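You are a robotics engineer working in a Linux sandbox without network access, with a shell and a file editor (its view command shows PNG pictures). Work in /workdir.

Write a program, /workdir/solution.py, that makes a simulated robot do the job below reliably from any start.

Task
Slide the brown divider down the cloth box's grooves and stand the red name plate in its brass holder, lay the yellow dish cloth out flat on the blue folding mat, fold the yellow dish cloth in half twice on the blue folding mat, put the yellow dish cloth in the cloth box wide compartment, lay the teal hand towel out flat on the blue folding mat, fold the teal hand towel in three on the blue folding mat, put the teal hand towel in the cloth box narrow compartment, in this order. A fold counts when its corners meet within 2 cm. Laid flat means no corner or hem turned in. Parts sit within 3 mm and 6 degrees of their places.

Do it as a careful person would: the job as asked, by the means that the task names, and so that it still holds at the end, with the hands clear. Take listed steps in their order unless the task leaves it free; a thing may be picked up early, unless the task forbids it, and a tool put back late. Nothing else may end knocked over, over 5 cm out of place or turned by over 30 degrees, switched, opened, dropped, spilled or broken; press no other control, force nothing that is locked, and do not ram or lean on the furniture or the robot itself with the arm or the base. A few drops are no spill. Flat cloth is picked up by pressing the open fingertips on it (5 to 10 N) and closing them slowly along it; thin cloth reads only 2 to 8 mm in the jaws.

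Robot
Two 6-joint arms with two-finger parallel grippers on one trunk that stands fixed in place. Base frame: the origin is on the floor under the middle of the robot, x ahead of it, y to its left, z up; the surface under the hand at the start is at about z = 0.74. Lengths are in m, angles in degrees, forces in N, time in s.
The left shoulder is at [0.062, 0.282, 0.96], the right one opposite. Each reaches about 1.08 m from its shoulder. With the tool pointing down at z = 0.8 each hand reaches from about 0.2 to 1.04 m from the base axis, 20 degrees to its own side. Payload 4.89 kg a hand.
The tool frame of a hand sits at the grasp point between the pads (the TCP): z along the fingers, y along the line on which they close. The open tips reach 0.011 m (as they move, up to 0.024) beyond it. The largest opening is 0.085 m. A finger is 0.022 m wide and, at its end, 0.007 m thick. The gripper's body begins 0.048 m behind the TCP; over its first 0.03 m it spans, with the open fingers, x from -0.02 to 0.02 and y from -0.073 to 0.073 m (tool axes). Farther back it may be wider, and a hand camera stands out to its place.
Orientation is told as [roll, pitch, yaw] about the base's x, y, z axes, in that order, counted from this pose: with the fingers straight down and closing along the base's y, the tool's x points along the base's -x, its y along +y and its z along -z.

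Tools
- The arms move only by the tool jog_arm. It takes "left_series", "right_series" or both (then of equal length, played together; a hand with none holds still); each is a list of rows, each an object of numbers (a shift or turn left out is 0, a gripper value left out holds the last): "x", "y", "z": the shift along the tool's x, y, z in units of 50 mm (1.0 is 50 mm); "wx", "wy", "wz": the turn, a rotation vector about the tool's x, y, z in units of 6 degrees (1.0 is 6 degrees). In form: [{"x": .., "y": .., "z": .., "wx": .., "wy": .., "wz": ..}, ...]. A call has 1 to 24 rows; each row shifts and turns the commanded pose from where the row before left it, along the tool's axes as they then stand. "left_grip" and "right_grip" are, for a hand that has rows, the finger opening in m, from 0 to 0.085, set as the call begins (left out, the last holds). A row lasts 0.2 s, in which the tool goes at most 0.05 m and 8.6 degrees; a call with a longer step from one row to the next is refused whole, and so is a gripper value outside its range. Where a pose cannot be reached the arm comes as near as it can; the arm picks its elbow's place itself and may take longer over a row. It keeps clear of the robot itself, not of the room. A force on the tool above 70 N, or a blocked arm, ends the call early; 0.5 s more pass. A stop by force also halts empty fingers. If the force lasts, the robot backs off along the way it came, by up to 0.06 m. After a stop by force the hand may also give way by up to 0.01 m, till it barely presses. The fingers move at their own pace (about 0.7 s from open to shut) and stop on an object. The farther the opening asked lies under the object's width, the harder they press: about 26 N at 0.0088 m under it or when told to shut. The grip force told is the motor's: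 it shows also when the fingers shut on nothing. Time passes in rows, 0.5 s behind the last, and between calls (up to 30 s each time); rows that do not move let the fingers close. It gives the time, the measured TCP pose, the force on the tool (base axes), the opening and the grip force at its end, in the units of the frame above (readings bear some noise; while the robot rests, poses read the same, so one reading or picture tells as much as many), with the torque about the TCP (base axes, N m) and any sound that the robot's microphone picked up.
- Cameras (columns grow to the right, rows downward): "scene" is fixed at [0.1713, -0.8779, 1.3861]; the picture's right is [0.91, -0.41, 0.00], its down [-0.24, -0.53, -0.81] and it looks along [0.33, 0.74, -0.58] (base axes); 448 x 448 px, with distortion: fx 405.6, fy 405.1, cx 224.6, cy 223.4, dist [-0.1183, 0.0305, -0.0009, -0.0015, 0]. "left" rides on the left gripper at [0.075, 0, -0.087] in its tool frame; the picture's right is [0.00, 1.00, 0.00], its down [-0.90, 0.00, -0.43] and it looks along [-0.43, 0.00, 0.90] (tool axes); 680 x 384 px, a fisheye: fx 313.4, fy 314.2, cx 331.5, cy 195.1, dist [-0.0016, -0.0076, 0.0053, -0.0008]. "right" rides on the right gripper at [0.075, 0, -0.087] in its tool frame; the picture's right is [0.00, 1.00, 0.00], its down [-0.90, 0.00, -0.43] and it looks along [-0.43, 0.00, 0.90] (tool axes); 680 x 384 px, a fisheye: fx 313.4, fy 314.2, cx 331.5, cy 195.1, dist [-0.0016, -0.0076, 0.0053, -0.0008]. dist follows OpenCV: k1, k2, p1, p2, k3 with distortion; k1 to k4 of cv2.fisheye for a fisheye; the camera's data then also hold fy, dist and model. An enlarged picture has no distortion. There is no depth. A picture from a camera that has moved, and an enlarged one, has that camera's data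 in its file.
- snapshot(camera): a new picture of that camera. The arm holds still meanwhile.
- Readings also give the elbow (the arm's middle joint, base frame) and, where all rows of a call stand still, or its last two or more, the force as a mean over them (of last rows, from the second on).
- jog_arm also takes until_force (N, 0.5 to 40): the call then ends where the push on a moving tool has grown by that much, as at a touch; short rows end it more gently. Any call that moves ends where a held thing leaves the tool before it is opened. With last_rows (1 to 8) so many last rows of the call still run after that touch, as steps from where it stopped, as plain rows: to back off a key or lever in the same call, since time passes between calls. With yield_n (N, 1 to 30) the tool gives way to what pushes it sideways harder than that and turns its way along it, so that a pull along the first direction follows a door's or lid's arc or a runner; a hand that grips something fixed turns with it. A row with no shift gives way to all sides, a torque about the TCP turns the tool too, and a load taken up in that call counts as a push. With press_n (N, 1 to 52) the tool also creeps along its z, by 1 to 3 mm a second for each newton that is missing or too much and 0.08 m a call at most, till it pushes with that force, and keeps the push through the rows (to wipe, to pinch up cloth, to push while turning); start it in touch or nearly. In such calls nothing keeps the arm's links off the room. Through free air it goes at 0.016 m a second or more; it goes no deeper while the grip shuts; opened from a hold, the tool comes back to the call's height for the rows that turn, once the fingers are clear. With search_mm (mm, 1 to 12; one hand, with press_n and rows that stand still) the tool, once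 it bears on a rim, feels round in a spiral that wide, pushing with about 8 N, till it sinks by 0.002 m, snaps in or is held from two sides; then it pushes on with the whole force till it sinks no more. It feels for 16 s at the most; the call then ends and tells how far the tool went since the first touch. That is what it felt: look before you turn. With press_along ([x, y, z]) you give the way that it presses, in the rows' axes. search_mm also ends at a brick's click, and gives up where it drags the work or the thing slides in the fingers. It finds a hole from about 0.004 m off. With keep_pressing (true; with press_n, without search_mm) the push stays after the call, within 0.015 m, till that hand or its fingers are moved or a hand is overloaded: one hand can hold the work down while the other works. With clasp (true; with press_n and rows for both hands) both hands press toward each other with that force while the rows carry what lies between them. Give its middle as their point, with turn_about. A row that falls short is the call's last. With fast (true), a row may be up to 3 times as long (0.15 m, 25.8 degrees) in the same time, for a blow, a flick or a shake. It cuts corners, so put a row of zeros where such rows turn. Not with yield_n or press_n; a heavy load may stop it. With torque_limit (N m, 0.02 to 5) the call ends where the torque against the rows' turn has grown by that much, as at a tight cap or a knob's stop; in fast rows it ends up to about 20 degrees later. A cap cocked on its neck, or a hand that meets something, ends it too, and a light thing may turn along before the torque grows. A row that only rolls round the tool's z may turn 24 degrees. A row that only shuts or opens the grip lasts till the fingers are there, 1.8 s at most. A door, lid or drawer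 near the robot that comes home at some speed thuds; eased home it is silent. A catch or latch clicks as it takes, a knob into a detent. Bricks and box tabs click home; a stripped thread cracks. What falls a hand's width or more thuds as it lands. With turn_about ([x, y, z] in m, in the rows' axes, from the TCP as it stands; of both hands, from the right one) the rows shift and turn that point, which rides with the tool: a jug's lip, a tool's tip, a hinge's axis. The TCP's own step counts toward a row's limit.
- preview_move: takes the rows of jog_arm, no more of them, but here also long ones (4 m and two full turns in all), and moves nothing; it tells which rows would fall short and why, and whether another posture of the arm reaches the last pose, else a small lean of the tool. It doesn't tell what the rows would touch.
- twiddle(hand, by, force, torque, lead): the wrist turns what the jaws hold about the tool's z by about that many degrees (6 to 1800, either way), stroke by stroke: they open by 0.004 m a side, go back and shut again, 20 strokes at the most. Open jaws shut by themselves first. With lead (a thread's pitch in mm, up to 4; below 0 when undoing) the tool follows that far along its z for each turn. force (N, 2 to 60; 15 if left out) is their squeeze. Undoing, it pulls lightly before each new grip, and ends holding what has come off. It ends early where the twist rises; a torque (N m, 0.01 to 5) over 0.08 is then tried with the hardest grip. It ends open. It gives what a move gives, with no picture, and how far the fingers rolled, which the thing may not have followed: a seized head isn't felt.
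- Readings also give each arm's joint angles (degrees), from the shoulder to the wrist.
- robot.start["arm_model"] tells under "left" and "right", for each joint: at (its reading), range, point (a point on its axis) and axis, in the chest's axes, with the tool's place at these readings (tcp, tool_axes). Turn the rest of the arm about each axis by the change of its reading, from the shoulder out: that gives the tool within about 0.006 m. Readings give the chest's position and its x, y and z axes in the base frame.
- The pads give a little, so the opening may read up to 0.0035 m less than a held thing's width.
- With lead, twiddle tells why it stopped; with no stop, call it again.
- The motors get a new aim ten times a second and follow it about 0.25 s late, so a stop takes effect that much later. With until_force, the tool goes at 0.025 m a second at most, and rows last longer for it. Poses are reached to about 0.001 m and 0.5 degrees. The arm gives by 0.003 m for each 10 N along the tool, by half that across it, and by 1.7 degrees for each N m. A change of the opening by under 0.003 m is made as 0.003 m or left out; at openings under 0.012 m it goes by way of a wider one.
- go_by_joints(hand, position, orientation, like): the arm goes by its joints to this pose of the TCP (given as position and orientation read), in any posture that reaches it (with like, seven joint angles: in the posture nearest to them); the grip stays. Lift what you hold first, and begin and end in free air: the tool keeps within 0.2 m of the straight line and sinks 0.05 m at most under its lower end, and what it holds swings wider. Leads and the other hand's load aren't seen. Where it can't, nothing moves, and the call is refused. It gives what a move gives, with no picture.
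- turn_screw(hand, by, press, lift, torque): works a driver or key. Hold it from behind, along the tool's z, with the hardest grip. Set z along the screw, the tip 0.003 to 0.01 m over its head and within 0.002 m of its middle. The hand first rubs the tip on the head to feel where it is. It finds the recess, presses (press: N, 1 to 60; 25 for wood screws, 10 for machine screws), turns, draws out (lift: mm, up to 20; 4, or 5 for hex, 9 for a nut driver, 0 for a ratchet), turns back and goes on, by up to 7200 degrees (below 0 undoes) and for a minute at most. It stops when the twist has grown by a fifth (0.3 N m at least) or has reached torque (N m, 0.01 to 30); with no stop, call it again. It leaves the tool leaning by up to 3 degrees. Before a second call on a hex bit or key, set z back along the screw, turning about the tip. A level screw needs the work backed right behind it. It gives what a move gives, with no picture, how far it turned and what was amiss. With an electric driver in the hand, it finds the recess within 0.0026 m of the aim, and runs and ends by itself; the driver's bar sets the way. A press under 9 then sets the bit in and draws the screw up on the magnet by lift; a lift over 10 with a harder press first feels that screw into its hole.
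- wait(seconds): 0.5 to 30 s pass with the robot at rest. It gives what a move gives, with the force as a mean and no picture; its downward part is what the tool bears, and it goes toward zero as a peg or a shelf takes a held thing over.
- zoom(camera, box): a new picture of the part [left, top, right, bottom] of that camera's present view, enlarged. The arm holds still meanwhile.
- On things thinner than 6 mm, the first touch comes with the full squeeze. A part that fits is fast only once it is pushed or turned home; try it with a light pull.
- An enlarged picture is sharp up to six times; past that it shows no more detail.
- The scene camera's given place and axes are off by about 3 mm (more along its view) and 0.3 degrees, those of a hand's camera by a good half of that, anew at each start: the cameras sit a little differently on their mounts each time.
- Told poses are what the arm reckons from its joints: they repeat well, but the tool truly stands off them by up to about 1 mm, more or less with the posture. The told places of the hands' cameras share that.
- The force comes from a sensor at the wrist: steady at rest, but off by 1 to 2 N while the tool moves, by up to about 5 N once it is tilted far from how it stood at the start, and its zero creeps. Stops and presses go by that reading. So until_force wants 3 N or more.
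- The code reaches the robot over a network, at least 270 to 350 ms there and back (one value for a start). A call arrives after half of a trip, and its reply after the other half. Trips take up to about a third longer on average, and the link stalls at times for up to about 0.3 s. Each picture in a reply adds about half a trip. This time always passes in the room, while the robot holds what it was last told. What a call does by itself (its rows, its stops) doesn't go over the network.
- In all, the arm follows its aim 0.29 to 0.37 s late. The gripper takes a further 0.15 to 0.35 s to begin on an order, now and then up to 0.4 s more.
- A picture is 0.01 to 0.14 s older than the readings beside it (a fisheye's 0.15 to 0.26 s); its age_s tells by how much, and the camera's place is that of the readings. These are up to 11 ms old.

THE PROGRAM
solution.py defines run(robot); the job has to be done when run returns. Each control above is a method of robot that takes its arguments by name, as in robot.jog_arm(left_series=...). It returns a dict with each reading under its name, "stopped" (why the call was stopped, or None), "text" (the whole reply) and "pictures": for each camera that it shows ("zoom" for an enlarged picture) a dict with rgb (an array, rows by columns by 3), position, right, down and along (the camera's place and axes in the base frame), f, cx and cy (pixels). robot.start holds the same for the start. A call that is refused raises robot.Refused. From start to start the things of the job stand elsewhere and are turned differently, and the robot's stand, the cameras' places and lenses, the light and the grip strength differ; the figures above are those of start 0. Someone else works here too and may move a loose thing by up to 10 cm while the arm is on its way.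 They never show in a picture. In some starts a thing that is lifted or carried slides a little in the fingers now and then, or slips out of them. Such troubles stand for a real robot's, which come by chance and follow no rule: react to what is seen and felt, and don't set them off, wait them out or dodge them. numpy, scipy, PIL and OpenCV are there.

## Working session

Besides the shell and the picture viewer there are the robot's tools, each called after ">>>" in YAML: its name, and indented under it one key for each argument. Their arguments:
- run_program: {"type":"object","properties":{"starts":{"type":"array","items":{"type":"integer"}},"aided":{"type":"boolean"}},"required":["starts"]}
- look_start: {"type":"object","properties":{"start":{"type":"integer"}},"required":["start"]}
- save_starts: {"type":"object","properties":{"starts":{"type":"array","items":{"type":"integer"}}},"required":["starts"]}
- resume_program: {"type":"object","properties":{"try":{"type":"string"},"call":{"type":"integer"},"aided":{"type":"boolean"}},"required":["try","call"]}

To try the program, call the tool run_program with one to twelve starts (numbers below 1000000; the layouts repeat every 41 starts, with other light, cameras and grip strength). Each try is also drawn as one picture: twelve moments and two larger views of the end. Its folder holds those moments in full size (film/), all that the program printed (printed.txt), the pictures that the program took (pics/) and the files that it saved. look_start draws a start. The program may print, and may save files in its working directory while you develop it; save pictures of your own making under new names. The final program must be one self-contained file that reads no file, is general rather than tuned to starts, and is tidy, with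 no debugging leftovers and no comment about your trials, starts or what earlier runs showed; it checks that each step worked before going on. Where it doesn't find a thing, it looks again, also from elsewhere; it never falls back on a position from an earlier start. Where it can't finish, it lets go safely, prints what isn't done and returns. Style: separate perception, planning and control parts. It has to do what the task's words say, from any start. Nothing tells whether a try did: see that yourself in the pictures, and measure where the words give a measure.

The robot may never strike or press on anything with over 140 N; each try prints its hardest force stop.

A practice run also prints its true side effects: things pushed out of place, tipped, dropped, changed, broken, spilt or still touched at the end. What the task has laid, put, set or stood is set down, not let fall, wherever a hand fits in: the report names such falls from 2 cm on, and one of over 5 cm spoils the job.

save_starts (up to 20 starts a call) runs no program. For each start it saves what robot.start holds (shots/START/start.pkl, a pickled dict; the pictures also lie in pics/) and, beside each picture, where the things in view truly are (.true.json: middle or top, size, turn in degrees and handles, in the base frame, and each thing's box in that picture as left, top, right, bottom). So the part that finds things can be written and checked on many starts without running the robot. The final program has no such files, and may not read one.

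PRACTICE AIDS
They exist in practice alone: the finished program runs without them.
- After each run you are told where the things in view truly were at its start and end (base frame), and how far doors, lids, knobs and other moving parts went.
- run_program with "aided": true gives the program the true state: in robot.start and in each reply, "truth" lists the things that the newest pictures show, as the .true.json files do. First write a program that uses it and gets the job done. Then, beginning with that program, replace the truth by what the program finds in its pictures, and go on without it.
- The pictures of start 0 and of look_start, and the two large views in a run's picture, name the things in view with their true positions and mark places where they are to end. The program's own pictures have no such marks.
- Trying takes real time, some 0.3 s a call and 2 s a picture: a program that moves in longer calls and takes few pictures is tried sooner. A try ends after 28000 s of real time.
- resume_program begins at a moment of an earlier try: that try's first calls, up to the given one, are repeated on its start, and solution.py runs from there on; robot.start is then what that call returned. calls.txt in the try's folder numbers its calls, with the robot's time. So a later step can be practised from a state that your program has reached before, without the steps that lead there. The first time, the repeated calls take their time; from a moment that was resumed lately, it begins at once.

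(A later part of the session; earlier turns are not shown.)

```bash
cd /workdir; cat src/00_head* src/26_plan_cloth*
```

```text
"""Fit the cloth box with its divider and name plate, then flatten, fold and stow two cloths.

Parts: geometry, perception (pictures -> things), planning (things -> poses),
control (poses -> robot calls) and the job, which looks, acts and checks.
Lengths are in metres, angles in degrees, all in the base frame.
"""
from dataclasses import dataclass, field, replace
from itertools import combinations, product, takewhile

import cv2
import numpy as np
from scipy import ndimage
from scipy.optimize import least_squares, minimize
from scipy.spatial.transform import Rotation

HANDS = ("left", "right")
SIDE = {"left": 1.0, "right": -1.0}
OTHER = {"left": "right", "right": "left"}

TABLE_Z = 0.740
MAT_Z = TABLE_Z + 0.002
BOX_FLOOR_Z = TABLE_Z + 0.006
TIP_REACH = 0.024                     # shut fingertips beyond the TCP
FINGER_HALF_WIDTH = 0.011
FINGERTIP = 0.007                     # thickness of a finger's end
WIDE_OPEN = 0.085
CAMERA_MOUNT = np.array([0.075, 0.0, -0.087])
CAMERA_TILT = 25.5
CAMERA_CLEAR_ROWS = 232               # picture rows that the fingers never cover


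class StepFailed(Exception):
    """A step of the job could not be finished."""


# =============================================================================
# Geometry
# =============================================================================

TOOL_DOWN = np.diag([-1.0, 1.0, -1.0])


def unit(v):
    v = np.asarray(v, float)
    return v / max(np.linalg.norm(v), 1e-9)


def distance(a, b):
    return float(np.linalg.norm(np.subtract(a, b)))


def direction(degrees):
    return np.array([np.cos(np.radians(degrees)), np.sin(np.radians(degrees))])


def bearing(v):
    return float(np.degrees(np.arctan2(v[1], v[0])))


def left_of(v):
    return np.array([-v[1], v[0]])


def turned(v, degrees):
    return np.linalg.norm(v) * direction(bearing(v) + degrees)


def wrap(angle, around=0.0, period=360.0):
    return (angle - around + period / 2) % period + around - period / 2


def at_height(xy, z):
    xy = np.asarray(xy, float)[..., :2]
    return np.concatenate([xy, np.full(xy.shape[:-1] + (1,), z)], axis=-1)


def ramp(value, zero, one):
    """0 at `zero`, 1 at `one`, linear in between."""
    return float(np.clip((value - zero) / (one - zero), 0.0, 1.0))


def crossing(first, second):
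    """Where two lines, each a point and a direction, meet."""
    normals = np.array([left_of(first[1]), left_of(second[1])])
    return np.linalg.lstsq(normals, [normals[0] @ first[0], normals[1] @ second[0]], rcond=None)[0]


def outside(outline, points):
    """How far each point lies outside an outline (negative: inside)."""
    return np.array([-cv2.pointPolygonTest(np.float32(outline), tuple(map(float, point)), True) for point in points])


def rotation(vector):
    return cv2.Rodrigues(np.radians(np.asarray(vector, float)))[0]


def leaning(lean):
    """The rotation that tips the vertical toward the level vector `lean` (degrees)."""
    return rotation([-lean[1], lean[0], 0.0])


@dataclass
class Pose:
    """A hand's pose: where its shut fingertips are, where its camera faces, how its wrist leans."""
    tip: np.ndarray
    yaw: float
    lean: np.ndarray = field(default_factory=lambda: np.zeros(2))
    opening: float = 0.0

    @classmethod
    def from_tool(cls, tcp, axes):
        up = -axes[:, 2]
        lean = unit(up[:2]) * np.degrees(np.arccos(np.clip(up[2], -1, 1)))
        upright = leaning(lean).T @ axes @ TOOL_DOWN
        return cls(tcp + TIP_REACH * axes[:, 2], bearing(upright[:, 0]), lean)

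    @property
    def axes(self):
        return leaning(self.lean) @ rotation([0.0, 0.0, self.yaw]) @ TOOL_DOWN

    @property
    def tcp(self):
        return self.tip - TIP_REACH * self.axes[:, 2]

    def shifted(self, xy=(0.0, 0.0), z=0.0):
        return replace(self, tip=self.tip + [xy[0], xy[1], z])

    def at(self, z):
        return replace(self, tip=at_height(self.tip, z))

    def toward(self, other, share):
        return Pose(self.tip + share * (other.tip - self.tip),
                    self.yaw + share * (other.yaw - self.yaw),
                    self.lean + share * (other.lean - self.lean), other.opening)


@dataclass
class Rect:
    """A level rectangle; size[0] runs along `yaw`."""
    centre: np.ndarray
    size: np.ndarray
    yaw: float

    @classmethod
    def around(cls, points):
        """The smallest rectangle round the points, its first axis nearest to the base's x."""
        centre, size, angle = cv2.minAreaRect(np.float32(points))
        yaw = wrap(angle, period=90.0)
        swapped = round((angle - yaw) / 90.0) % 2
        return cls(np.array(centre), np.array(size[::-1] if swapped else size), yaw)

    @property
    def axes(self):
        return np.array([direction(self.yaw), direction(self.yaw + 90.0)])

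    def world(self, local):
        return self.centre + np.asarray(local, float) @ self.axes

    def local(self, world):
        return (np.asarray(world, float)[..., :2] - self.centre) @ self.axes.T

    def corners(self, margin=0.0):
        """Counter-clockwise, from the near right one."""
        return self.world(np.array([[-1, -1], [1, -1], [1, 1], [-1, 1]]) * (self.size / 2 + margin))

    def overhang(self, points):
        """How far each point lies outside (negative: inside)."""
        return np.max(np.abs(self.local(points)) - self.size / 2, axis=-1)


@dataclass
class Frame:
    """Where a rigid thing is: its middle, and its axes as columns."""
    centre: np.ndarray
    axes: np.ndarray

    def world(self, local):
        return self.centre + np.asarray(local, float) @ self.axes.T

    def local(self, world):
        return (np.asarray(world, float) - self.centre) @ self.axes

    def moved(self, shift=(0.0, 0.0, 0.0), turn=(0.0, 0.0, 0.0)):
        """Shifted along its own axes and turned about them."""
        return Frame(self.world(shift), self.axes @ rotation(turn))

    def raised(self, z):
        return Frame(self.centre + [0.0, 0.0, z], self.axes)


# =============================================================================
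# Planning: cloth
# =============================================================================

LAYER = 0.0013                        # thickness of one layer of cloth
PINCH_OPENING, CLASP_OPENING, GATHERED = 0.048, 0.046, 0.013
CREASE_BITE, CREASE_ROLL = 0.022, 0.014
CORNER_INSET = FINGER_HALF_WIDTH + 0.005
CLASPED = 0.012                       # so much of a clasped hem is in the jaws
LAYING_LEAN = 25.0
LEAST_PINCH_GAP = 0.10


@dataclass
class Pinch:
    """The fingertips gather a ridge of cloth at `point` as they shut along `across`.

    In a one-sided pinch the inner finger, to which `across` points, stays where it is.
    """
    point: np.ndarray
    across: np.ndarray
    opening: float = PINCH_OPENING
    layers: int = 1
    one_sided: bool = False
    step: float = 0.0         # the outer fingertip stands so much lower than the inner one
    wipe: float = 0.0         # the hand comes down aslant from so much farther in
    roll: float = 0.0         # the pressing hand draws the top so far inward before it shuts

    @classmethod
    def at_edge(cls, edge, inward, bite, layers=1, roll=0.0):
        """The outer finger comes down beside the cloth and sweeps all layers up against the inner one."""
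        return cls(edge + (bite + roll - 0.005) * inward, inward, bite + roll + 0.008, layers, True, 0.0007 * layers, roll=roll)

    @classmethod
    def on_hem(cls, hem, inward, bite):
        """The outer finger wipes the hem flat and treads on it."""
        return cls(hem + (bite - 0.005) * inward, inward, bite - 0.001, one_sided=True, wipe=0.022)

    @classmethod
    def on_line(cls, point, inward, bite):
        """Both fingers stand on the cloth and raise a ridge whose top is at that point."""
        return cls(point + (bite / 2 - 0.004) * inward, inward, bite + 0.002, one_sided=True)

    @property
    def yaw(self):
        return bearing(self.across) + 90.0

    @property
    def poses(self):
        """The hand as it hovers, lands, begins to shut and has gathered the cloth."""
        shut = replace(self.held(self.point, self.layers * LAYER), opening=GATHERED)
        opened = replace(shut, opening=self.opening)
        if self.one_sided:
            lean = -np.degrees(self.step / self.opening) * self.across
            opened = replace(opened.shifted((0.005 - self.opening / 2) * self.across), lean=lean)
            shut = replace(shut, lean=lean - 2.2 * self.across)
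        landed = opened.shifted(-self.roll * self.across)
        return [landed.shifted(self.wipe * self.across, 0.005 + self.wipe / 2), landed, opened, shut]

    def touches(self, outline):
        """Whether an open finger would come down on what lies within the outline."""
        middle = self.poses[1].tip[:2]
        return outside(outline, [middle + way * (self.opening + FINGERTIP) / 2 * self.across for way in (1, -1)]).min() < 0.015

    def held(self, xy, height, turn=0.0):
        return Pose(at_height(xy, MAT_Z + height), self.yaw + turn)


def vertex_pinch(cloth, vertex, toward):
    """A pinch at a vertex, across the leg that points most nearly toward a place."""
    if not 68.0 < vertex.angle < 125.0:
        return Pinch.at_edge(vertex.point, vertex.inward, cloth.bite)
    way = int(np.argmax([leg @ (toward - vertex.point) for leg in vertex.legs]))
    inset = CORNER_INSET + 0.01 * ramp(vertex.angle, 88.0, 68.0)
    return Pinch.at_edge(vertex.point + inset * vertex.legs[way], left_of(vertex.legs[way]) * (1, -1)[way], cloth.bite)


def facing_offsets(sheet, side, insets):
    """For both ends of a side: the offset from its middle, and that of the place across from it on the opposite side."""
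    return [(end * (sheet.lengths[side] / 2 - inset), -end * (sheet.lengths[side - 2] / 2 - inset)) for end, inset in zip((-1, 1), insets)]


def opening_pairs(cloth, shape):
    """Pairs of pinches by which the lifted cloth should fall more open, as (merit, pinches)."""
    options = []
    count = len(shape.outline)
    for vertex, way in product(shape.vertices, (1, -1)):
        steps = shape.edge_end(vertex, way)
        end = (vertex.index + way * steps) % count
        rim = shape.rim.take(vertex.index + way * np.arange(min(steps, 80)), mode="wrap")
        hem = vertex.cornerness * (0.4 + 0.6 * ramp(np.median(rim), 0.014, 0.006))
        length = distance(vertex.point, shape.outline[end])
        if length > cloth.side + 0.015:
            continue
        mates = [v for v in shape.vertices if abs(wrap(v.index - end, period=count)) < 8]
        if mates:
            merit = hem * (1.0 + 2.0 * ramp(length, 0.1, cloth.side) + mates[0].cornerness)
            mate = vertex_pinch(cloth, mates[0], vertex.point)
        else:
            end = (end - way * 20) % count
            merit = hem * (1.0 + 2.0 * ramp(length - 0.02, 0.1, cloth.side))
            mate = Pinch.at_edge(shape.outline[end], shape.inward[end], cloth.bite)
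        options.append((merit, [vertex_pinch(cloth, vertex, shape.outline[end]), mate]))
    for first, second in combinations(shape.vertices, 2):
        length = distance(first.point, second.point)
        merit = sum(0.4 * v.cornerness + 0.15 * ramp(v.blunt, 0.005, 0.002) for v in (first, second))
        merit += 0.4 * ramp(length, 0.1, 0.3)
        if length < cloth.side + 0.015:
            merit += 1.2 * first.cornerness * second.cornerness
        options.append((merit, [vertex_pinch(cloth, first, second.point), vertex_pinch(cloth, second, first.point)]))
    return options


def hem_pairs(cloth, shape):
    """Pairs of pinches at the ends of each side of a cloth that lies mostly open, as (merit, pinches)."""
    corners = [min(shape.vertices, key=lambda v: distance(v.point, corner) - 0.03 * v.cornerness + 4 * v.blunt)
               for corner in shape.bounds.corners()]
    options = []
    for first, second in zip(corners, corners[1:] + corners[:1]):
        merit = 3.0 * ramp(distance(first.point, second.point), 0.7 * cloth.side, 0.97 * cloth.side)
        merit += first.cornerness + second.cornerness + 0.3 * abs(unit(first.point - second.point)[1])
        options.append((merit, [vertex_pinch(cloth, first, second.point), vertex_pinch(cloth, second, first.point)]))
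    return options


def triangle_pairs(cloth, shape):
    """For a cloth folded along a diagonal: an end of the fold, and the upper of the two corners opposite it."""
    first, second = max(combinations(shape.vertices, 2), key=lambda pair: distance(pair[0].point, pair[1].point))
    if distance(first.point, second.point) < 1.1 * cloth.side:
        return []
    options = []
    for apex, end in product(shape.vertices, (first, second)):
        if min(distance(apex.point, first.point), distance(apex.point, second.point)) > 0.6 * cloth.side:
            upper = Pinch(apex.point + (PINCH_OPENING / 2 + 0.016) * apex.inward, apex.inward, layers=2)
            options.append((4.5 * apex.cornerness, [upper, vertex_pinch(cloth, end, apex.point)]))
    return options


def lifting_options(cloth, shape, one_handed, keep_off):
    """Sets of one or two pinches to lift a cloth by and lay it down more open, the most promising first."""
    if shape.area > 0.66 * cloth.side ** 2:
        pairs = hem_pairs(cloth, shape)
    else:
        pairs = opening_pairs(cloth, shape) + triangle_pairs(cloth, shape)
    options = [(merit, pinches) for merit, pinches in pairs
               if distance(pinches[0].point, pinches[1].point) >= LEAST_PINCH_GAP and not one_handed]
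    options += [(0.5 * vertex.cornerness + 0.1 * ramp(vertex.blunt, 0.005, 0.002),
                 [Pinch.at_edge(vertex.point, vertex.inward, cloth.bite)]) for vertex in shape.vertices]
    return [pinches for _, pinches in sorted(options, key=lambda option: -option[0])
            if keep_off is None or not any(pinch.touches(keep_off) for pinch in pinches)]


def vault(pose, xy, z, lean=(0.0, 0.0)):
    """From the pose to a place, over a hump that keeps the held cloth slack."""
    goal = Pose(at_height(xy, z), pose.yaw, pose.lean + lean)
    return [pose.toward(goal, share).shifted(z=0.3 * distance(pose.tip[:2], xy)) for share in (0.36, 0.64)] + [goal]


def slipping_off(track, way):
    """The track, and after it the pose to which the slackened fingers slip off what they held."""
    return track + [track[-1].shifted(0.018 * way, 0.012)]


def uncurling_track(pose, way, goal):
    """Clasp the hem that stands up at the pose, take it back till it is bent the other way, and lay it on the goal."""
    clasp = [replace(pose, opening=CLASP_OPENING), replace(pose, opening=GATHERED)]
    bent = vault(pose, pose.tip[:2] - 0.075 * way, pose.tip[2] + 0.021, LAYING_LEAN * way)
    return slipping_off(clasp + bent + vault(bent[-1], goal - CLASPED * way, pose.tip[2] + 0.011), way)


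def landing_track(cloth, pose, way, onward=0.01):
    """Set a pinched hem down at the pose, then take the curl out of it and lay it that much farther on."""
    hem = pose.tip[:2] + cloth.bite * way
    return [pose] + uncurling_track(pose.shifted((cloth.bite / 2 - 0.003) * way, -0.001), way, hem + onward * way)


def dragging_track(cloth, pinch, site):
    """Let the cloth hang from one pinch, then draw it across the site with its hollow side up."""
    turn = wrap(site.yaw - 90.0 - bearing(pinch.across), period=180.0)
    way = direction(bearing(pinch.across) + turn)
    places = [(-0.19, 1.27 * cloth.side), (-0.19, 1.1 * cloth.side), (0.08, 0.03), (0.11, 0.005)]
    *drawn, last = (pinch.held(site.world([-0.03, 0.0]) + along * way, height, turn) for along, height in places)
    return pinch.poses + [pinch.held(pinch.point, 0.18)] + drawn + landing_track(cloth, last, way)


def hanging_tracks(cloth, pinches, site):
    """Lift the cloth by two pinches till it hangs over the site, the hands side by side."""
    line = pinches[0].point - pinches[1].point
    middle = pinches[1].point + line / 2
    turn = wrap(site.yaw + 90.0 - bearing(line), period=180.0)
    height = cloth.side + 0.02
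    tracks = []
    for pinch, sign in zip(pinches, (1, -1)):
        twist = turn + wrap(bearing(line) - pinch.yaw, period=180.0)
        track = pinch.poses
        for share, z in ((0.0, 0.08), (0.25, 0.2), (0.5, height), (0.75, height), (1.0, height)):
            xy = middle + share * (site.world([-0.03, 0.0]) - middle)
            xy = xy + sign * np.linalg.norm(line) / 2 * direction(bearing(line) + share * turn)
            track.append(pinch.held(xy, z, share * twist))
        tracks.append(track)
    return tracks


def laying_path(cloth, pinches, hanging, site):
    """From hanging taut between the hands, draw the cloth down onto the site, the way that turns it over."""
    line = pinches[0].point - pinches[1].point
    way = np.copysign(1.0, -line[1] * left_of(line) @ sum(pinch.across for pinch in pinches))
    gap = distance(hanging["left"].tip, hanging["right"].tip) - 0.003
    middle = max(0.0, gap / 2 - 0.135)
    end = cloth.side / 2 - cloth.bite - 0.005
    profile = [(end - cloth.side - 0.015, cloth.side), (end - cloth.side - 0.005, cloth.side - 0.05), (end - 0.03, 0.024), (end, 0.005)]
    tracks = []
    for hand in HANDS:
        *drawn, last = (replace(hanging[hand], tip=at_height(site.world([way * x, middle + SIDE[hand] * gap / 2]), MAT_Z + z),
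                                opening=0.0) for x, z in profile)
        track = drawn + landing_track(cloth, last, way * site.axes[0])
        tracks.append([within_reach(hand, pose, spare=0.008) for pose in track])
    return [dict(zip(HANDS, poses)) for poses in zip(*tracks)]


def turned_in_flaps(cloth, shape):
    """Where a nearly flat cloth falls short of its square, as (how far, place on its outline, way out), corners first."""
    square = shape.sheet.full_square(cloth.side)
    border = np.concatenate([np.linspace(start, end, 6)[:-1] for start, end in zip(square, np.roll(square, -1, axis=0))])
    flaps = []
    for count, point in enumerate(border):
        index = np.linalg.norm(shape.outline - point, axis=1).argmin()
        crease, corner = shape.outline[index], count % 5 == 0
        length, way = distance(point, crease), unit(point - crease)
        if length < 0.006 or way @ shape.inward[index] > 0.0:
            continue
        if corner:
            crease = crease + left_of(way) * np.clip(left_of(way) @ (square.mean(axis=0) - crease) / 14, -0.01, 0.01)
        flaps.append((length + corner, (length, crease, way)))
    return [flap for _, flap in sorted(flaps, key=lambda flap: -flap[0])]


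def smoothing_track(cloth, length, crease, way):
    """Lay down a flap that stands up at the cloth's edge."""
    border = crease + length * way
    clasp = Pose(at_height(border - max(length, cloth.bite / 2) * way, MAT_Z + 0.004), bearing(way) + 90.0)
    return uncurling_track(clasp, way, border)


def flipping(cloth, shape, side, layers, insets, beyond=0.0, tread=False):
    """Take a side by its corners and lay it over the cloth, so much beyond the opposite side."""
    sheet, tracks = shape.sheet, []
    for offset, far_offset in facing_offsets(sheet, side, insets):
        hem, far = sheet.hem(side, offset), sheet.hem(side + 2, far_offset)
        if tread:
            pinch = Pinch.on_hem(hem, sheet.inward(side), cloth.bite)
        else:
            pinch = Pinch.at_edge(sheet.edge(side, offset), sheet.inward(side), cloth.bite, layers)
        way = unit(far - hem)
        landing = far + (beyond - cloth.bite) * way
        ground = max(layers * LAYER, shape.height_near(landing + cloth.bite / 2 * way) - 0.003)
        *over, last = vault(pinch.held(pinch.point, layers * LAYER), landing, MAT_Z + ground + layers * LAYER + 0.0035)
        tracks.append(pinch.poses + over + landing_track(cloth, last, way, onward=0.0))
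    return tracks


def pleating(cloth, sheet, side):
    """Lift the line a third in from a side and lay it on the opposite hem, which folds the cloth in three."""
    tracks = []
    for offset, far_offset in facing_offsets(sheet, side, (0.028, 0.028)):
        hem, far = sheet.hem(side, offset), sheet.hem(side + 2, far_offset)
        way = unit(far - hem)
        pinch = Pinch.on_line(hem + 0.308 * (far - hem), way, cloth.bite)
        landing = far + (0.004 - cloth.bite / 2) * way
        tracks.append(slipping_off(pinch.poses + vault(pinch.held(pinch.point, LAYER), landing, MAT_Z + 0.01, LAYING_LEAN * way), way))
    return tracks


def drawing_in(sheet, side, space):
    """Take a folded cloth by its crease, and draw it round and in over the box's wall, trailing behind the hand."""
    pinch = Pinch.at_edge(sheet.edge(side), sheet.inward(side), CREASE_BITE, 4, CREASE_ROLL)
    wall, way = space.size[1] / 2, -space.axes[1]
    places = [(xy, 0.03) for xy in np.linspace(pinch.point, space.world([0.0, wall + 0.15]), 4)]
    places += [(space.world([0.0, y]), z) for y, z in ((wall + 0.09, 0.04), (wall + 0.03, 0.06), (wall - 0.03, 0.06),
                                                       (-0.05, 0.035), (-0.078, 0.013))]
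    track, tail = pinch.poses, pinch.point + 0.06 * pinch.across
    for xy, z in places:
        tail = xy + 0.06 * unit(tail - xy)
        track.append(pinch.held(xy, z, wrap(bearing(tail - xy) - bearing(pinch.across))))
    return [slipping_off(track[:-1] + [replace(track[-1], lean=LAYING_LEAN * way)], way)]


def lifting_in(sheet, side, space):
    """Take a pleated strip by its thick side, lift it, and draw it in crosswise over the wall, which keeps its layers together."""
    offsets = (-0.085, 0.085)
    bite = float(np.clip(sheet.depth(side) - 0.053, 0.02, 0.028))
    pinches = [Pinch.at_edge(sheet.edge(side, offset), sheet.inward(side), bite, 3) for offset in offsets]
    turn = wrap(space.yaw - bearing(pinches[0].across), period=180.0)
    way = -direction(bearing(pinches[0].across) + turn)
    places = ((-0.07, 0.125), (-0.07, 0.085), (-0.03, 0.06), (0.005, 0.045), (0.026, 0.014))
    tracks = [pinch.poses + [pinch.held(pinch.point + 0.03 * pinch.across, 0.125)]
              + [pinch.held(space.centre + offset * left_of(way) + x * way, z, turn) for x, z in places]
              for pinch, offset in zip(pinches, offsets)]
    return [track + [replace(track[-1].shifted(-0.006 * way, 0.03), opening=0.026)] for track in tracks]


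def unfolding_pinches(shape, loose_way):
    """Pinches of the top layer of a folded cloth, near its corners; first the one that lies farthest that way."""
    pinches = []
    for corner in sorted(shape.sheet.corners, key=lambda corner: -corner @ loose_way):
        inward = unit(shape.centre - corner)
        pinches.append(Pinch(corner + 0.06 * inward, inward, layers=4 + round((shape.z - MAT_Z) / LAYER)))
    return pinches


def clearing_tracks(cloth, shape, site, goal, keep_off):
    """Tracks that each take the edge of a cloth away from the site, to the goal; the most urgent first."""
    depth = site.overhang(shape.outline)
    pinches = [Pinch.at_edge(shape.outline[k], shape.inward[k], cloth.bite) for k in np.argsort(depth)[::25]]
    return [pinch.poses + [pinch.held(xy, z) for xy, z in ((pinch.point, 0.1), ((pinch.point + goal) / 2, 0.15), (goal, 0.012), (goal, 0.04))]
            for pinch in pinches if not pinch.touches(keep_off)]
```

```bash
cd /workdir; cat src/32_cloth_hands* src/42_job_cloth* src/50_run*
```

```text
PINCH_FORCE, CREEP_FORCE = 7.0, 5.0
SLACK = 0.016
ONE_PLY, TWO_PLIES, FOUR_PLIES = 0.0008, 0.0018, 0.0027       # the least that these read in the jaws


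class ClothHands:
    """Pinching, carrying and releasing cloth."""

    def __init__(self, rig):
        self.rig = rig

    def holding(self, hands, least=ONE_PLY):
        return all(least < self.rig.opening(hand) < GATHERED - 0.001 for hand in hands)

    def bear_down(self, hands, force):
        for rows in (5, 3, 3, 3):
            self.rig.hold(hands, rows=rows, press_n=force)
            if all(self.rig.force(hand)[2] > 0.6 * force for hand in hands):
                return

    def creep(self, poses, force, **options):
        """Go to the poses without ceasing to press on the cloth."""
        rig = self.rig
        rig.move({hand: pose.at(rig.pose(hand).tip[2]) for hand, pose in poses.items()}, speed=0.02, press_n=force, **options)

    def gather(self, start, end, steps, force):
        """Work the pressing fingers from one pose and opening to the other."""
        for share in np.linspace(0.0, 1.0, steps + 1)[1:]:
            self.creep({hand: pose.toward(end[hand], share) for hand, pose in start.items()}, force,
                       grip={hand: pose.opening + share * (end[hand].opening - pose.opening) for hand, pose in start.items()})

    def shut(self, hands):
        if self.rig.hold(hands, grip=0.0):
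            self.rig.shift(hands, z=0.002, grip=0.0)

    def pinch(self, path, least=ONE_PLY, force=CREEP_FORCE, dig=False):
        """Press the open fingers on the cloth and shut them slowly along it, as the path's first poses tell.

        Returns the rest of the path if each hand holds at least that much; else spreads the cloth out again.
        With `dig`, a hand that stays empty beside a full one tries once more, farther in.
        """
        rig, (hovering, landed, opened, shut, *onward) = self.rig, path
        if not rig.travel(hovering, grip={hand: pose.opening for hand, pose in opened.items()}):
            return None
        touching = {hand: pose.shifted(z=0.003) for hand, pose in landed.items()}
        if rig.miss(touching) > 0.008:
            rig.move(touching, speed=0.05)
        self.bear_down(opened, force)
        if any(distance(landed[hand].tip, opened[hand].tip) > 0.002 for hand in opened):
            self.creep(opened, force)
        self.gather(opened, shut, 4, force)
        self.shut(opened)
        empty = [hand for hand in opened if not self.holding([hand])]
        if dig and len(empty) == 1 and len(opened) == 2:
            self.dig(empty[0], opened[empty[0]], shut[empty[0]])
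        if self.holding(opened, least):
            return onward
        self.gather(shut, opened, 2, CREEP_FORCE)
        return None

    def dig(self, hand, opened, shut):
        rig = self.rig
        deeper = unit((shut.tip - opened.tip)[:2])
        rig.move({hand: replace(shut.shifted(0.006 * deeper, 0.008), lean=shut.lean - (shut.lean @ deeper) * deeper)})
        rig.hold([hand], grip=PINCH_OPENING)
        self.bear_down([hand], PINCH_FORCE)
        rig.hold([hand], grip=GATHERED, press_n=PINCH_FORCE)
        self.shut([hand])

    def carry(self, path, speed=0.2):
        """Follow the path; tells whether the cloth is still held at its end."""
        stopped = self.rig.move(*path, speed=speed)
        return not stopped and self.holding(path[0])

    def stretch(self, widest):
        """Draw the hands apart till the cloth between them is taut."""
        poses = {hand: self.rig.pose(hand) for hand in HANDS}
        line = (poses["left"].tip - poses["right"].tip)[:2]
        shift = unit(line) * max(widest - np.linalg.norm(line), 0.0) / 2
        self.rig.move({hand: pose.shifted(SIDE[hand] * shift) for hand, pose in poses.items()},
                      speed=0.025, until_force=3.0)
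        return self.holding(HANDS)

    def release(self, hands, opening=0.03):
        self.rig.hold(hands, grip=opening)

    def lay(self, path, speed):
        """Carry the cloth along the path, taking it anew where the fingers open. Tells whether it got there."""
        carried = list(takewhile(lambda poses: not any(pose.opening for pose in poses.values()), path[:-1]))
        if not (self.carry(carried[:1], speed) and self.carry(carried[1:], speed)):
            return False
        if len(carried) == len(path) - 1:
            self.slip_off(path[-1])
        else:
            self.release(path[0])
            self.uncurl(path[len(carried):], start=carried[-1])
        return True

    def uncurl(self, path, most=GATHERED, start=None):
        """Shut the hovering fingers on a standing hem, take it along the path and slip off it."""
        rig, hands = self.rig, list(path[0])
        rig.move(path[0], speed=0.04, grip=CLASP_OPENING, start=start)
        for opening in ((CLASP_OPENING + GATHERED) / 2, GATHERED):
            rig.hold(hands, grip=opening)
        self.shut(hands)
        if any(ONE_PLY < rig.opening(hand) < most for hand in hands):
            rig.move(*path[2:-1], speed=0.12)
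        self.slip_off({hand: replace(rig.pose(hand), tip=rig.pose(hand).tip + path[-1][hand].tip - path[-2][hand].tip) for hand in hands})

    def slip_off(self, poses):
        self.release(poses, SLACK)
        self.rig.move(poses, speed=0.06, grip={hand: max(pose.opening, SLACK) for hand, pose in poses.items()})

    def put_down(self, mat):
        """Lay whatever a hand still holds down on the mat."""
        rig = self.rig
        hands = [hand for hand in HANDS if self.holding([hand])]
        if not hands:
            return
        middle = np.mean([rig.pose(hand).tip[:2] for hand in hands], axis=0)
        shift = mat.world(np.clip(mat.local(middle), -0.06, 0.06)) - middle
        rig.travel({hand: within_reach(hand, replace(rig.pose(hand).shifted(shift).at(MAT_Z + 0.02), lean=np.zeros(2)))
                    for hand in hands})
        self.release(hands)


FOLD_TOLERANCES = (0.02, 0.03)


class ClothJob:
    """Lays one cloth flat, folds it and stows it, looking at it after every move."""
    cloth = wide = parts = stowing = least_stowed = None

    def __init__(self, bench, waiting=None):
        self.bench, self.rig, self.mat, self.waiting = bench, bench.rig, bench.mat, waiting
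        self.hands = ClothHands(bench.rig)
        self.site = Rect(bench.mat.world([0.0, -0.012]), np.full(2, self.cloth.side), bench.mat.yaw)
        self.shape = self.neighbour = None
        self.loose_way = self.site.axes[0]
        self.tolerance = 0.0

    def finish(self):
        self.look(self.mat.world([0.08, 0.25]))
        for attempt, self.tolerance in enumerate(FOLD_TOLERANCES):
            if attempt:
                self.unfold()
            self.flatten()
            if self.fold() and self.stow():
                return
        raise StepFailed(f"the {self.cloth.name} does not lie neatly folded in its compartment")

    def look(self, likely=None):
        bench = self.bench
        self.shape = bench.find_cloth(self.cloth, self.site.centre if likely is None else likely)
        self.neighbour = spot_cloth(self.waiting, bench.overview, self.mat, bench.box) if self.waiting else None

    def assign(self, tracks):
        return assign_hands(tracks, self.rig.parking, self.rig.obstacles)

    def handle(self, tracks, speed, **pinching):
        """Pinch the cloth, follow the tracks and let go. Tells whether that worked; None if out of reach."""
        path = self.assign(tracks)
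        if path is None:
            return None
        path = self.hands.pinch(path, **pinching)
        if path and self.hands.lay(path, speed):
            return True
        self.hands.put_down(self.mat)
        return False

    # Laying flat

    def flatten(self):
        tried, areas = [], [0.0, 0.0]
        for lifts in range(14):
            if self.lies_flat(0.008 if lifts < 6 else 0.013):
                return
            self.clear_site()
            areas.append(self.shape.area / self.cloth.side ** 2)
            stuck = areas[-1] < 0.55 and max(areas[-2:]) < areas[-3] + 0.03
            if stuck:
                areas = [0.0, 0.0]
            tried = self.lift_and_lay(tried, stuck)
            self.look()
            self.smooth()
        if not self.lies_flat(0.013):
            raise StepFailed(f"the {self.cloth.name} does not lie flat")

    def lies_flat(self, longest_flap):
        return (self.shape.area > 0.95 * self.cloth.side ** 2 and self.mat.overhang(self.shape.outline).max() < 0.004
                and all(length < longest_flap for length, _, _ in turned_in_flaps(self.cloth, self.shape)))

    def clear_site(self):
        """Move the cloth that waits its turn aside if it has got onto the site."""
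        if self.neighbour is None or self.site.overhang(self.neighbour).min() > 0.0:
            return
        shape = self.bench.find_cloth(self.waiting, self.neighbour.mean(axis=0))
        for track in clearing_tracks(self.waiting, shape, self.site, self.mat.world([0.15, 0.42]), self.shape.outline):
            if self.handle([track], 0.15) is not None:
                break
        self.look(self.shape.centre)

    def lift_and_lay(self, tried, one_handed):
        """Lift the cloth by the most promising pinches not yet tried, and lay it down again."""
        for pinches in lifting_options(self.cloth, self.shape, one_handed, self.neighbour):
            if any(len(old) == len(pinches) and all(min(distance(p.point, q.point) for q in old) < 0.015 for p in pinches)
                   for old in tried):
                continue
            laid = self.draw_out(pinches[0]) if len(pinches) == 1 else self.spread(pinches)
            if laid is not None:
                return [] if laid else tried + [pinches]
        raise StepFailed(f"the {self.cloth.name} offers no edge to take it by")

    def draw_out(self, pinch):
        return self.handle([dragging_track(self.cloth, pinch, self.site)], 0.2, force=CREEP_FORCE if pinch.one_sided else PINCH_FORCE)

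    def spread(self, pinches):
        """Hang the cloth between both hands and lay it down turned over. Tells whether that worked; None if out of reach."""
        hands, path = self.hands, self.assign(hanging_tracks(self.cloth, pinches, self.site))
        if path is None:
            return None
        path = hands.pinch(path, dig=True)
        if path and hands.carry(path) and hands.stretch(1.41 * self.cloth.side):
            laying = laying_path(self.cloth, pinches, {hand: self.rig.pose(hand) for hand in HANDS}, self.site)
            if hands.lay(laying, 0.17):
                return True
        hands.put_down(self.mat)
        return False

    def smooth(self):
        """Lay down the corners and hems that stand up on a nearly flat cloth."""
        tried = []
        while len(tried) < 3 and self.shape.area > 0.9 * self.cloth.side ** 2 and not self.lies_flat(0.008):
            flaps = [flap for flap in turned_in_flaps(self.cloth, self.shape)
                     if flap[0] < 0.03 and all(distance(flap[1], place) > 0.07 for place in tried)
                     and np.linalg.norm(self.shape.sheet.corners - flap[1], axis=1).min() < 0.04]
            path = flaps and self.assign([smoothing_track(self.cloth, *flaps[0])])
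            if not path or not self.rig.travel(path[0], grip=CLASP_OPENING):
                return
            tried.append(flaps[0][1])
            self.hands.uncurl(path, most=0.003)
            self.look()

    # Folding and stowing

    def fold(self):
        raise NotImplementedError

    def is_folded(self, parts):
        return fold_misfit(self.cloth, self.shape, parts) < self.tolerance

    def stow(self):
        """Tells whether the cloth ends folded in its compartment."""
        for _ in range(3):
            sheet, space = self.shape.sheet, compartment(self.bench.find_box(), self.wide)
            if self.handle(self.stowing(sheet, sheet.side_facing(self.site.axes[0]), space), 0.1, least=self.least_stowed):
                space = compartment(self.bench.find_box(), self.wide)
                self.look(space.centre)
                return self.is_folded(self.parts) and space.overhang(self.shape.outline).max() < 0.003
            self.look()
            if not self.is_folded(self.parts):
                break
        return False

    def unfold(self):
        """Undo a poor fold by lifting the cloth by its top layer."""
        for turn in range(4):
            drawn = self.draw_out(unfolding_pinches(self.shape, self.loose_way)[turn])
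            if drawn is not None:
                self.look(None if drawn else self.shape.centre)
            if drawn:
                return


class DishClothJob(ClothJob):
    cloth, wide, parts = DISH_CLOTH, True, (2, 2)
    stowing, least_stowed = staticmethod(drawing_in), FOUR_PLIES

    def fold(self):
        """Tells whether the cloth ends folded in half twice."""
        ahead, left = self.site.axes
        self.loose_way = left - ahead
        for _ in range(2):
            if self.lies_flat(0.013):
                self.flip(-left, layers=1, insets=(0.03, 0.03))
        for _ in range(2):
            if self.is_folded((1, 2)):
                self.flip(ahead, layers=2, insets=(0.015, 0.029), beyond=0.006)
        return self.is_folded(self.parts)

    def flip(self, facing, **placing):
        """Lay the side that faces that way over the cloth."""
        self.handle(flipping(self.cloth, self.shape, self.shape.sheet.side_facing(facing), **placing), 0.15)
        self.look()


class HandTowelJob(ClothJob):
    cloth, wide, parts = HAND_TOWEL, False, (1, 3)
    stowing, least_stowed = staticmethod(lifting_in), TWO_PLIES

    def fold(self):
        """Tells whether the towel ends folded in three."""
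        for _ in range(2):
            if self.lies_flat(0.013):
                sheet = self.shape.sheet
                self.handle(pleating(self.cloth, sheet, sheet.side_facing(self.site.axes[0])), 0.12, force=PINCH_FORCE)
                self.look()
        return self.is_folded(self.parts)

def withdraw(bench):
    """Set down whatever is still held, and take the hands clear."""
    if bench.mat is not None:
        ClothHands(bench.rig).put_down(bench.mat)
    bench.rig.travel({}, grip=WIDE_OPEN)


def run(robot):
    bench = Bench(Rig(robot))
    steps = [("sliding the brown divider down its grooves", lambda: PartJob(bench, DIVIDER).fit()),
             ("standing the red name plate in its holder", lambda: PartJob(bench, NAME_PLATE).fit()),
             ("folding and stowing the yellow dish cloth", lambda: DishClothJob(bench, waiting=HAND_TOWEL).finish()),
             ("folding and stowing the teal hand towel", lambda: HandTowelJob(bench).finish())]
    try:
        bench.survey()
        while steps:
            steps[0][1]()
            print("Done:", steps.pop(0)[0])
    except (StepFailed, robot.Refused) as trouble:
        print(f"Stopped: {trouble}. Not done: " + "; ".join(name for name, _ in steps))
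    try:
        withdraw(bench)
    except robot.Refused as trouble:
        print(f"The hands could not be taken clear: {trouble}")
```

```bash
cd /workdir; cat src/10_camera* src/16_cloth*
```

```text
# =============================================================================
# Perception: cameras and colours
# =============================================================================

MAT_CHROMA = np.array([-0.18, 0.35])  # log(R/G), log(B/G) under neutral light


def camera_place(data, mount):
    """A camera's position and axes, set right by how it sits on its mount (mm and tenths of a degree)."""
    axes = np.array([data["right"], data["down"], data["along"]], float)
    return data["position"] + mount[:3] @ axes / 1000.0, rotation(np.divide(mount[3:], 10.0)) @ axes


class Picture:
    """A hand camera's picture, with the camera's colour cast and mounting error taken off."""

    def __init__(self, data, cast=(0.0, 0.0), mount=(0.0,) * 6):
        self.data = data
        self.position, self.axes = camera_place(data, mount)
        self.focal = np.array([data["f"], data.get("fy", data["f"])])
        self.middle = np.array([data["cx"], data["cy"]])
        self.fisheye = data.get("model") == "fisheye"
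        gain = np.exp([-cast[0], 0.0, -cast[1]])
        self.rgb = ((np.asarray(data["rgb"]) + 2.0) * gain).astype(np.float32)

    def project(self, points):
        seen = (np.asarray(points, float) - self.position) @ self.axes.T
        if self.fisheye:
            radius = np.hypot(seen[..., 0], seen[..., 1]) + 1e-12
            angle = np.arctan2(radius, seen[..., 2])
            scale = angle * np.polyval([*self.data["dist"][::-1], 1.0], angle ** 2) / radius
        else:
            scale = 1.0 / np.maximum(seen[..., 2], 1e-6)
        return self.middle + self.focal * seen[..., :2] * scale[..., None]

    def rays(self, pixels):
        """The lines of sight through pixels of an enlarged picture."""
        return at_height((pixels - self.middle) / self.focal, 1.0) @ self.axes

    def sample(self, points):
        """The colours at a 2-D array of points; zero where the picture does not show them."""
        pixels = self.project(points).astype(np.float32)
        return cv2.remap(self.rgb, pixels[..., 0], pixels[..., 1], cv2.INTER_LINEAR)


class Raster:
    """A metric grid on a level plane: rows along x, columns along y."""

    def __init__(self, points, step, margin=0.0):
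        points = np.asarray(points, float)[:, :2]
        self.origin, self.step = points.min(axis=0) - margin, step
        self.shape = tuple(np.ceil((np.ptp(points, axis=0) + 2 * margin) / step).astype(int))
        self.xy = self.origin + step * np.stack(np.indices(self.shape), axis=-1)

    def view(self, picture, z):
        return picture.sample(at_height(self.xy, z))

    def read(self, image, xy):
        cells = (np.asarray(xy, float) - self.origin) / self.step
        return ndimage.map_coordinates(np.float32(image), np.moveaxis(cells, -1, 0), order=1, mode="nearest")

    def disc(self, diameter):
        width = 2 * int(round(diameter / self.step / 2)) + 1
        return cv2.getStructuringElement(cv2.MORPH_ELLIPSE, (width, width))

    def blob(self, mask, thinnest, least_area):
        """The largest patch of the mask that is nowhere too thin, holes filled; or None."""
        mask = cv2.morphologyEx(np.uint8(mask), cv2.MORPH_OPEN, self.disc(thinnest))
        count, labels, stats, _ = cv2.connectedComponentsWithStats(mask)
        areas = stats[1:, cv2.CC_STAT_AREA] * self.step ** 2
        if count < 2 or areas.max() < least_area:
            return None
        return ndimage.binary_fill_holes(labels == 1 + areas.argmax())

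    def outline(self, mask, spacing=0.001):
        """The mask's border, counter-clockwise in even steps."""
        borders, _ = cv2.findContours(np.uint8(mask), cv2.RETR_EXTERNAL, cv2.CHAIN_APPROX_NONE)
        ring = self.origin + self.step * max(borders, key=len)[:, 0, ::-1]
        if cv2.contourArea(np.float32(ring), oriented=True) < 0:
            ring = ring[::-1]
        ring = ndimage.gaussian_filter1d(ring, 1.0, axis=0, mode="wrap")
        ring = np.vstack([ring, ring[:1]])
        run = np.r_[0.0, np.cumsum(np.linalg.norm(np.diff(ring, axis=0), axis=1))]
        marks = np.arange(0.0, run[-1], spacing)
        return np.column_stack([np.interp(marks, run, ring[:, k]) for k in (0, 1)])


def chroma(rgb, blur=1.0):
    """log(R/G) and log(B/G): colour without brightness."""
    logs = np.log((cv2.GaussianBlur(rgb, (0, 0), blur) if blur else rgb) + 0.5)
    return logs[..., 0] - logs[..., 1], logs[..., 2] - logs[..., 1]


def is_blue(red, blue):
    return (blue > 0.18) & (red < -0.03) & (red > -0.45)


def is_wood(red, blue):
    return (blue < -0.13) & (red > 0.04)


def redness(red, blue):
    """Zero for the table, the mat and the pale wood, in light or shade."""
    return red + 0.48 * blue


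def is_brown(red, blue):
    return (redness(red, blue) > 0.075) & (redness(red, blue) < 0.3) & (blue < 0.12)


def is_red(red, blue):
    return redness(red, blue) > 0.38


def is_yellow(red, blue):
    return (blue < -0.42) & (red < 0.1 - 0.25 * blue)


def is_yellowish(red, blue):
    return (blue < -0.22) & (red < 0.15 - 0.25 * blue)


def is_deep_yellow(red, blue):
    return (blue < -0.58) & (red < 0.1 - 0.25 * blue)


def is_teal(red, blue):
    return (red < -0.35) & (blue < 0.1)


def is_tealish(red, blue):
    return (red < -0.2 - 0.5 * np.maximum(blue, 0.0)) & (blue < 0.14)


# =============================================================================
# Perception: cloth
# =============================================================================

@dataclass(frozen=True)
class Cloth:
    name: str
    side: float
    bite: float               # the least length that doubles up between the fingers
    sure_colour: object
    edge_colour: object
    colour_on_wood: object


DISH_CLOTH = Cloth("yellow dish cloth", 0.284, 0.0355, is_yellow, is_yellowish, is_deep_yellow)
HAND_TOWEL = Cloth("teal hand towel", 0.245, 0.0375, is_teal, is_tealish, is_tealish)


def cloth_mask(cloth, raster, image, box):
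    """Where the cloth is in a top view; or None."""
    colours = chroma(image)
    possible = cloth.colour_on_wood(*colours) | (box.overhang(raster.xy) > 0.02)
    sure = cv2.morphologyEx(np.uint8(possible & cloth.sure_colour(*colours)), cv2.MORPH_CLOSE, raster.disc(0.003))
    core = raster.blob(sure, 0.008, 0.002)
    if core is None:
        return None
    near = cv2.dilate(np.uint8(core), raster.disc(0.014)) > 0
    return raster.blob(core | (near & possible & cloth.edge_colour(*colours)), 0.0015, 0.002)


def weave(image, mask):
    """The cloth's fine pattern at even contrast, zero off the cloth."""
    inside = np.float32(cv2.erode(np.uint8(mask), np.ones((5, 5), np.uint8)))

    def smooth(values, sigma):
        return cv2.GaussianBlur(values * inside, (0, 0), sigma) / (cv2.GaussianBlur(inside, (0, 0), sigma) + 1e-4)

    shade = np.log(image.sum(axis=2) + 10.0)
    detail = smooth(shade, 0.9) - smooth(shade, 3.0)
    return inside * detail / np.sqrt(smooth(detail ** 2, 3.0) + 1e-7)


def height_map(raster, pictures, images, masks, z):
    """The cloth's height over the plane z at each cell of the first view, by a plane sweep."""
    weaves = [weave(image, mask) for image, mask in zip(images, masks)]
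    heights = np.arange(-0.006, 0.062, 0.001)
    eye = pictures[0].position
    agreement = []
    for height in heights:
        total, squares = weaves[0].copy(), weaves[0] ** 2
        for picture, pattern in zip(pictures[1:], weaves[1:]):
            other = picture.position
            shrink, grow = 1 - height / (eye[2] - z), 1 / (1 - height / (other[2] - z))
            corner = other[:2] + (eye[:2] + (raster.origin - eye[:2]) * shrink - other[:2]) * grow
            row, column = (corner - raster.origin) / raster.step
            warp = np.array([[shrink * grow, 0, column], [0, shrink * grow, row]])
            moved = cv2.warpAffine(pattern, warp, raster.shape[::-1], flags=cv2.INTER_CUBIC | cv2.WARP_INVERSE_MAP)
            total += moved
            squares += moved ** 2
        agreement.append(cv2.GaussianBlur(total ** 2 - squares, (0, 0), 0.003 / raster.step))
    best = cv2.medianBlur(np.uint8(np.argmax(agreement, axis=0)), 7)
    return np.where(masks[0], heights[best], 0.0)


@dataclass
class Vertex:
    """A point where the cloth's outline turns outward."""
    index: int                # along the outline
    point: np.ndarray
    legs: tuple               # the outline's directions from it, ahead and back
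    angle: float
    blunt: float              # how far the tip is rounded off
    height: float             # of the cloth just behind it

    @property
    def inward(self):
        return unit(self.legs[0] + self.legs[1])

    @property
    def cornerness(self):
        """How much this looks like one of the cloth's own corners, lying free."""
        square = ramp(abs(self.angle - 90.0), 22.0, 8.0) * ramp(self.blunt, 0.004, 0.002)
        return square * (0.35 + 0.65 * ramp(self.height, 0.016, 0.007))


class ClothShape:
    """A cloth as it lies: outline, heights and the vertices of the outline."""

    def __init__(self, raster, mask, heights, eye, z):
        self.raster, self.mask, self.heights, self.z = raster, mask, heights, z
        self.seen = raster.outline(mask)
        ahead = np.roll(self.seen, -4, axis=0) - np.roll(self.seen, 4, axis=0)
        self.inward = left_of(ahead.T).T / np.linalg.norm(ahead, axis=1, keepdims=True).clip(1e-9)
        rim = raster.read(heights, self.seen + 0.005 * self.inward)
        self.rim = ndimage.median_filter(rim, 11, mode="wrap")
        parallax = 1 - ndimage.gaussian_filter1d(self.rim.clip(0), 4, mode="wrap") / (eye[2] - z)
        self.outline = eye[:2] + (self.seen - eye[:2]) * parallax[:, None]
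        self.area = cv2.contourArea(np.float32(self.outline))
        self.centre = raster.xy[mask].mean(axis=0)
        self.bounds, self.sheet = Rect.around(self.outline), Sheet(self.outline)
        self.turn = self._turning(10)
        peaks = (self.turn == ndimage.maximum_filter1d(self.turn, 25, mode="wrap")) & (self.turn > 28.0)
        self.vertices = [self._vertex(index) for index in np.flatnonzero(peaks)]

    def _turning(self, span):
        """Degrees by which the outline turns at each point, outward vertices positive."""
        before = self.seen - np.roll(self.seen, span, axis=0)
        after = np.roll(self.seen, -span, axis=0) - self.seen
        return np.degrees(np.arctan2(np.sum(left_of(before.T).T * after, axis=1), np.sum(before * after, axis=1)))

    def _vertex(self, index):
        legs = []
        for way in (1, -1):
            points = self.seen.take(index + way * np.arange(4, 24), axis=0, mode="wrap")
            legs.append((points.mean(axis=0), unit(points[10:].mean(axis=0) - points[:10].mean(axis=0))))
        (_, ahead), (_, back) = legs
        apex = crossing(*legs)
        behind = self.mask & (np.linalg.norm(self.raster.xy - self.seen[index], axis=-1) < 0.03)
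        return Vertex(index, self.outline[index], (ahead, back), abs(wrap(bearing(back) - bearing(ahead))),
                      float(np.linalg.norm(self.seen - apex, axis=1).min()),
                      float(np.percentile(self.heights[behind], 70)))

    def height_near(self, xy):
        return float(np.percentile(self.raster.read(self.heights, xy + 0.008 * direction(np.arange(0.0, 360.0, 30.0)).T), 75))

    def edge_end(self, vertex, way):
        """Steps from a vertex to where the outline next kinks, in or out."""
        turn = self.turn.take(vertex.index + way * np.arange(len(self.seen) // 2), mode="wrap")
        kinks = np.flatnonzero((turn[15:] > 28.0) | (turn[15:] < -22.0)) + 15
        if not len(kinks):
            return len(turn)
        return int(kinks[0] + np.argmax(np.sign(turn[kinks[0]]) * turn[kinks[0]:kinks[0] + 14]))


class Sheet:
    """The four straight sides that best fit an outline. Side k runs from corner k to corner k + 1."""

    def __init__(self, outline):
        self.outline = outline
        bounds = Rect.around(outline)
        self.corners = bounds.corners()
        for _ in range(2):
            lines = [self._line(side, 0.4 * bounds.size.min()) for side in range(4)]
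            self.corners = np.array([crossing(lines[k - 1], lines[k]) for k in range(4)])
        self.centre = self.corners.mean(axis=0)
        self.lengths = np.linalg.norm(np.roll(self.corners, -1, axis=0) - self.corners, axis=1)

    def ends(self, side):
        return self.corners[side % 4], self.corners[(side + 1) % 4]

    def inward(self, side):
        start, end = self.ends(side)
        return left_of(unit(end - start))

    def depth(self, side):
        """How far it is from a side to the opposite one."""
        return (self.lengths[side % 4 - 1] + self.lengths[(side + 1) % 4]) / 2

    def side_facing(self, way):
        return min(range(4), key=lambda side: self.inward(side) @ way)

    def edge(self, side, offset=0.0):
        """Where the outline runs at a side, that far along from the side's middle."""
        middle, inward = np.mean(self.ends(side), axis=0), self.inward(side)
        aside = np.abs((self.outline - middle) @ left_of(inward) + offset)
        beside = self.outline[aside < aside.min() + 0.006]
        return middle - offset * left_of(inward) + np.min((beside - middle) @ inward) * inward

    def hem(self, side, offset):
        """Where that point of the outline would lie if the hem were pressed flat."""
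        edge, inward = self.edge(side, offset), self.inward(side)
        return edge - max(0.0, (edge - self.corners[side % 4]) @ inward - 0.0015) * inward

    def _line(self, side, band):
        start, end = self.ends(side)
        share = (self.outline - start) @ (end - start) / max(distance(start, end) ** 2, 1e-9)
        points = self.outline[(np.abs(share - 0.5) < 0.42) & ((self.outline - start) @ self.inward(side) < band)]
        if len(points) < 5:
            return start, end - start
        line = cv2.fitLine(np.float32(1000 * points), cv2.DIST_HUBER, 0, 0.01, 0.001).ravel()
        return line[2:] / 1000.0, line[:2]

    def full_square(self, side):
        """The corners of the square of that size which holds the outline and runs along most of it."""
        def misfit(square):
            outside = square.overhang(self.outline[::4])
            return np.mean(np.log1p((outside / 0.0015) ** 2) + outside.clip(0) / 0.001)

        squares = [Rect(self.corners[k] + side / 2 * np.sign((self.centre - self.corners[k]) @ axes.T) @ axes,
                        np.array([side, side]), bearing(axes[0]))
                   for k in range(4) for axes in (np.array([self.inward(j), left_of(self.inward(j))]) for j in (k - 1, k))]
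        best = min(squares, key=misfit)
        x, y, yaw = minimize(lambda p: misfit(Rect(best.centre + p[:2] / 200, best.size, best.yaw + p[2])), np.zeros(3),
                             method="Powell").x
        return Rect(best.centre + np.array([x, y]) / 200, best.size, best.yaw + yaw).corners()

    @property
    def corner_dents(self):
        return outside(self.outline, self.corners)

    @property
    def side_dents(self):
        return np.array([outside(self.outline, np.linspace(*self.ends(side), 31)[3:-3]).max() for side in range(4)])


def fold_misfit(cloth, shape, parts):
    """How far the outline is from that of the cloth folded into so many parts along and across."""
    sheet = shape.sheet
    long = int(np.argmax([sheet.depth(1), sheet.depth(0)]))
    wanted = np.roll(np.tile(cloth.side / np.array(parts), 2), long)
    return max(np.abs(sheet.lengths - wanted).max(), sheet.side_dents.max())


def measure_cloth(cloth, pictures, region, z, box):
    """The ClothShape in a region seen from several places; or None if the views do not agree on it."""
    coarse = Raster(region, 0.002)
    found = cloth_mask(cloth, coarse, coarse.view(pictures[0], z), box)
    if found is None:
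        return None
    raster = Raster(coarse.xy[found], 0.0007, margin=0.025)
    images = [raster.view(picture, z) for picture in pictures]
    masks = [cloth_mask(cloth, raster, image, box) for image in images]
    if any(mask is None or np.mean(mask[masks[0]]) < 0.8 for mask in masks):
        return None
    return ClothShape(raster, masks[0], height_map(raster, pictures, images, masks, z), pictures[0].position, z)


def spot_cloth(cloth, picture, mat, box):
    """The rough outline of a cloth anywhere on the table; or None."""
    raster = Raster(table_top(mat).corners(0.01), 0.002)
    mask = cloth_mask(cloth, raster, raster.view(picture, MAT_Z + 0.005), box)
    return None if mask is None else raster.outline(mask, 0.005)
```

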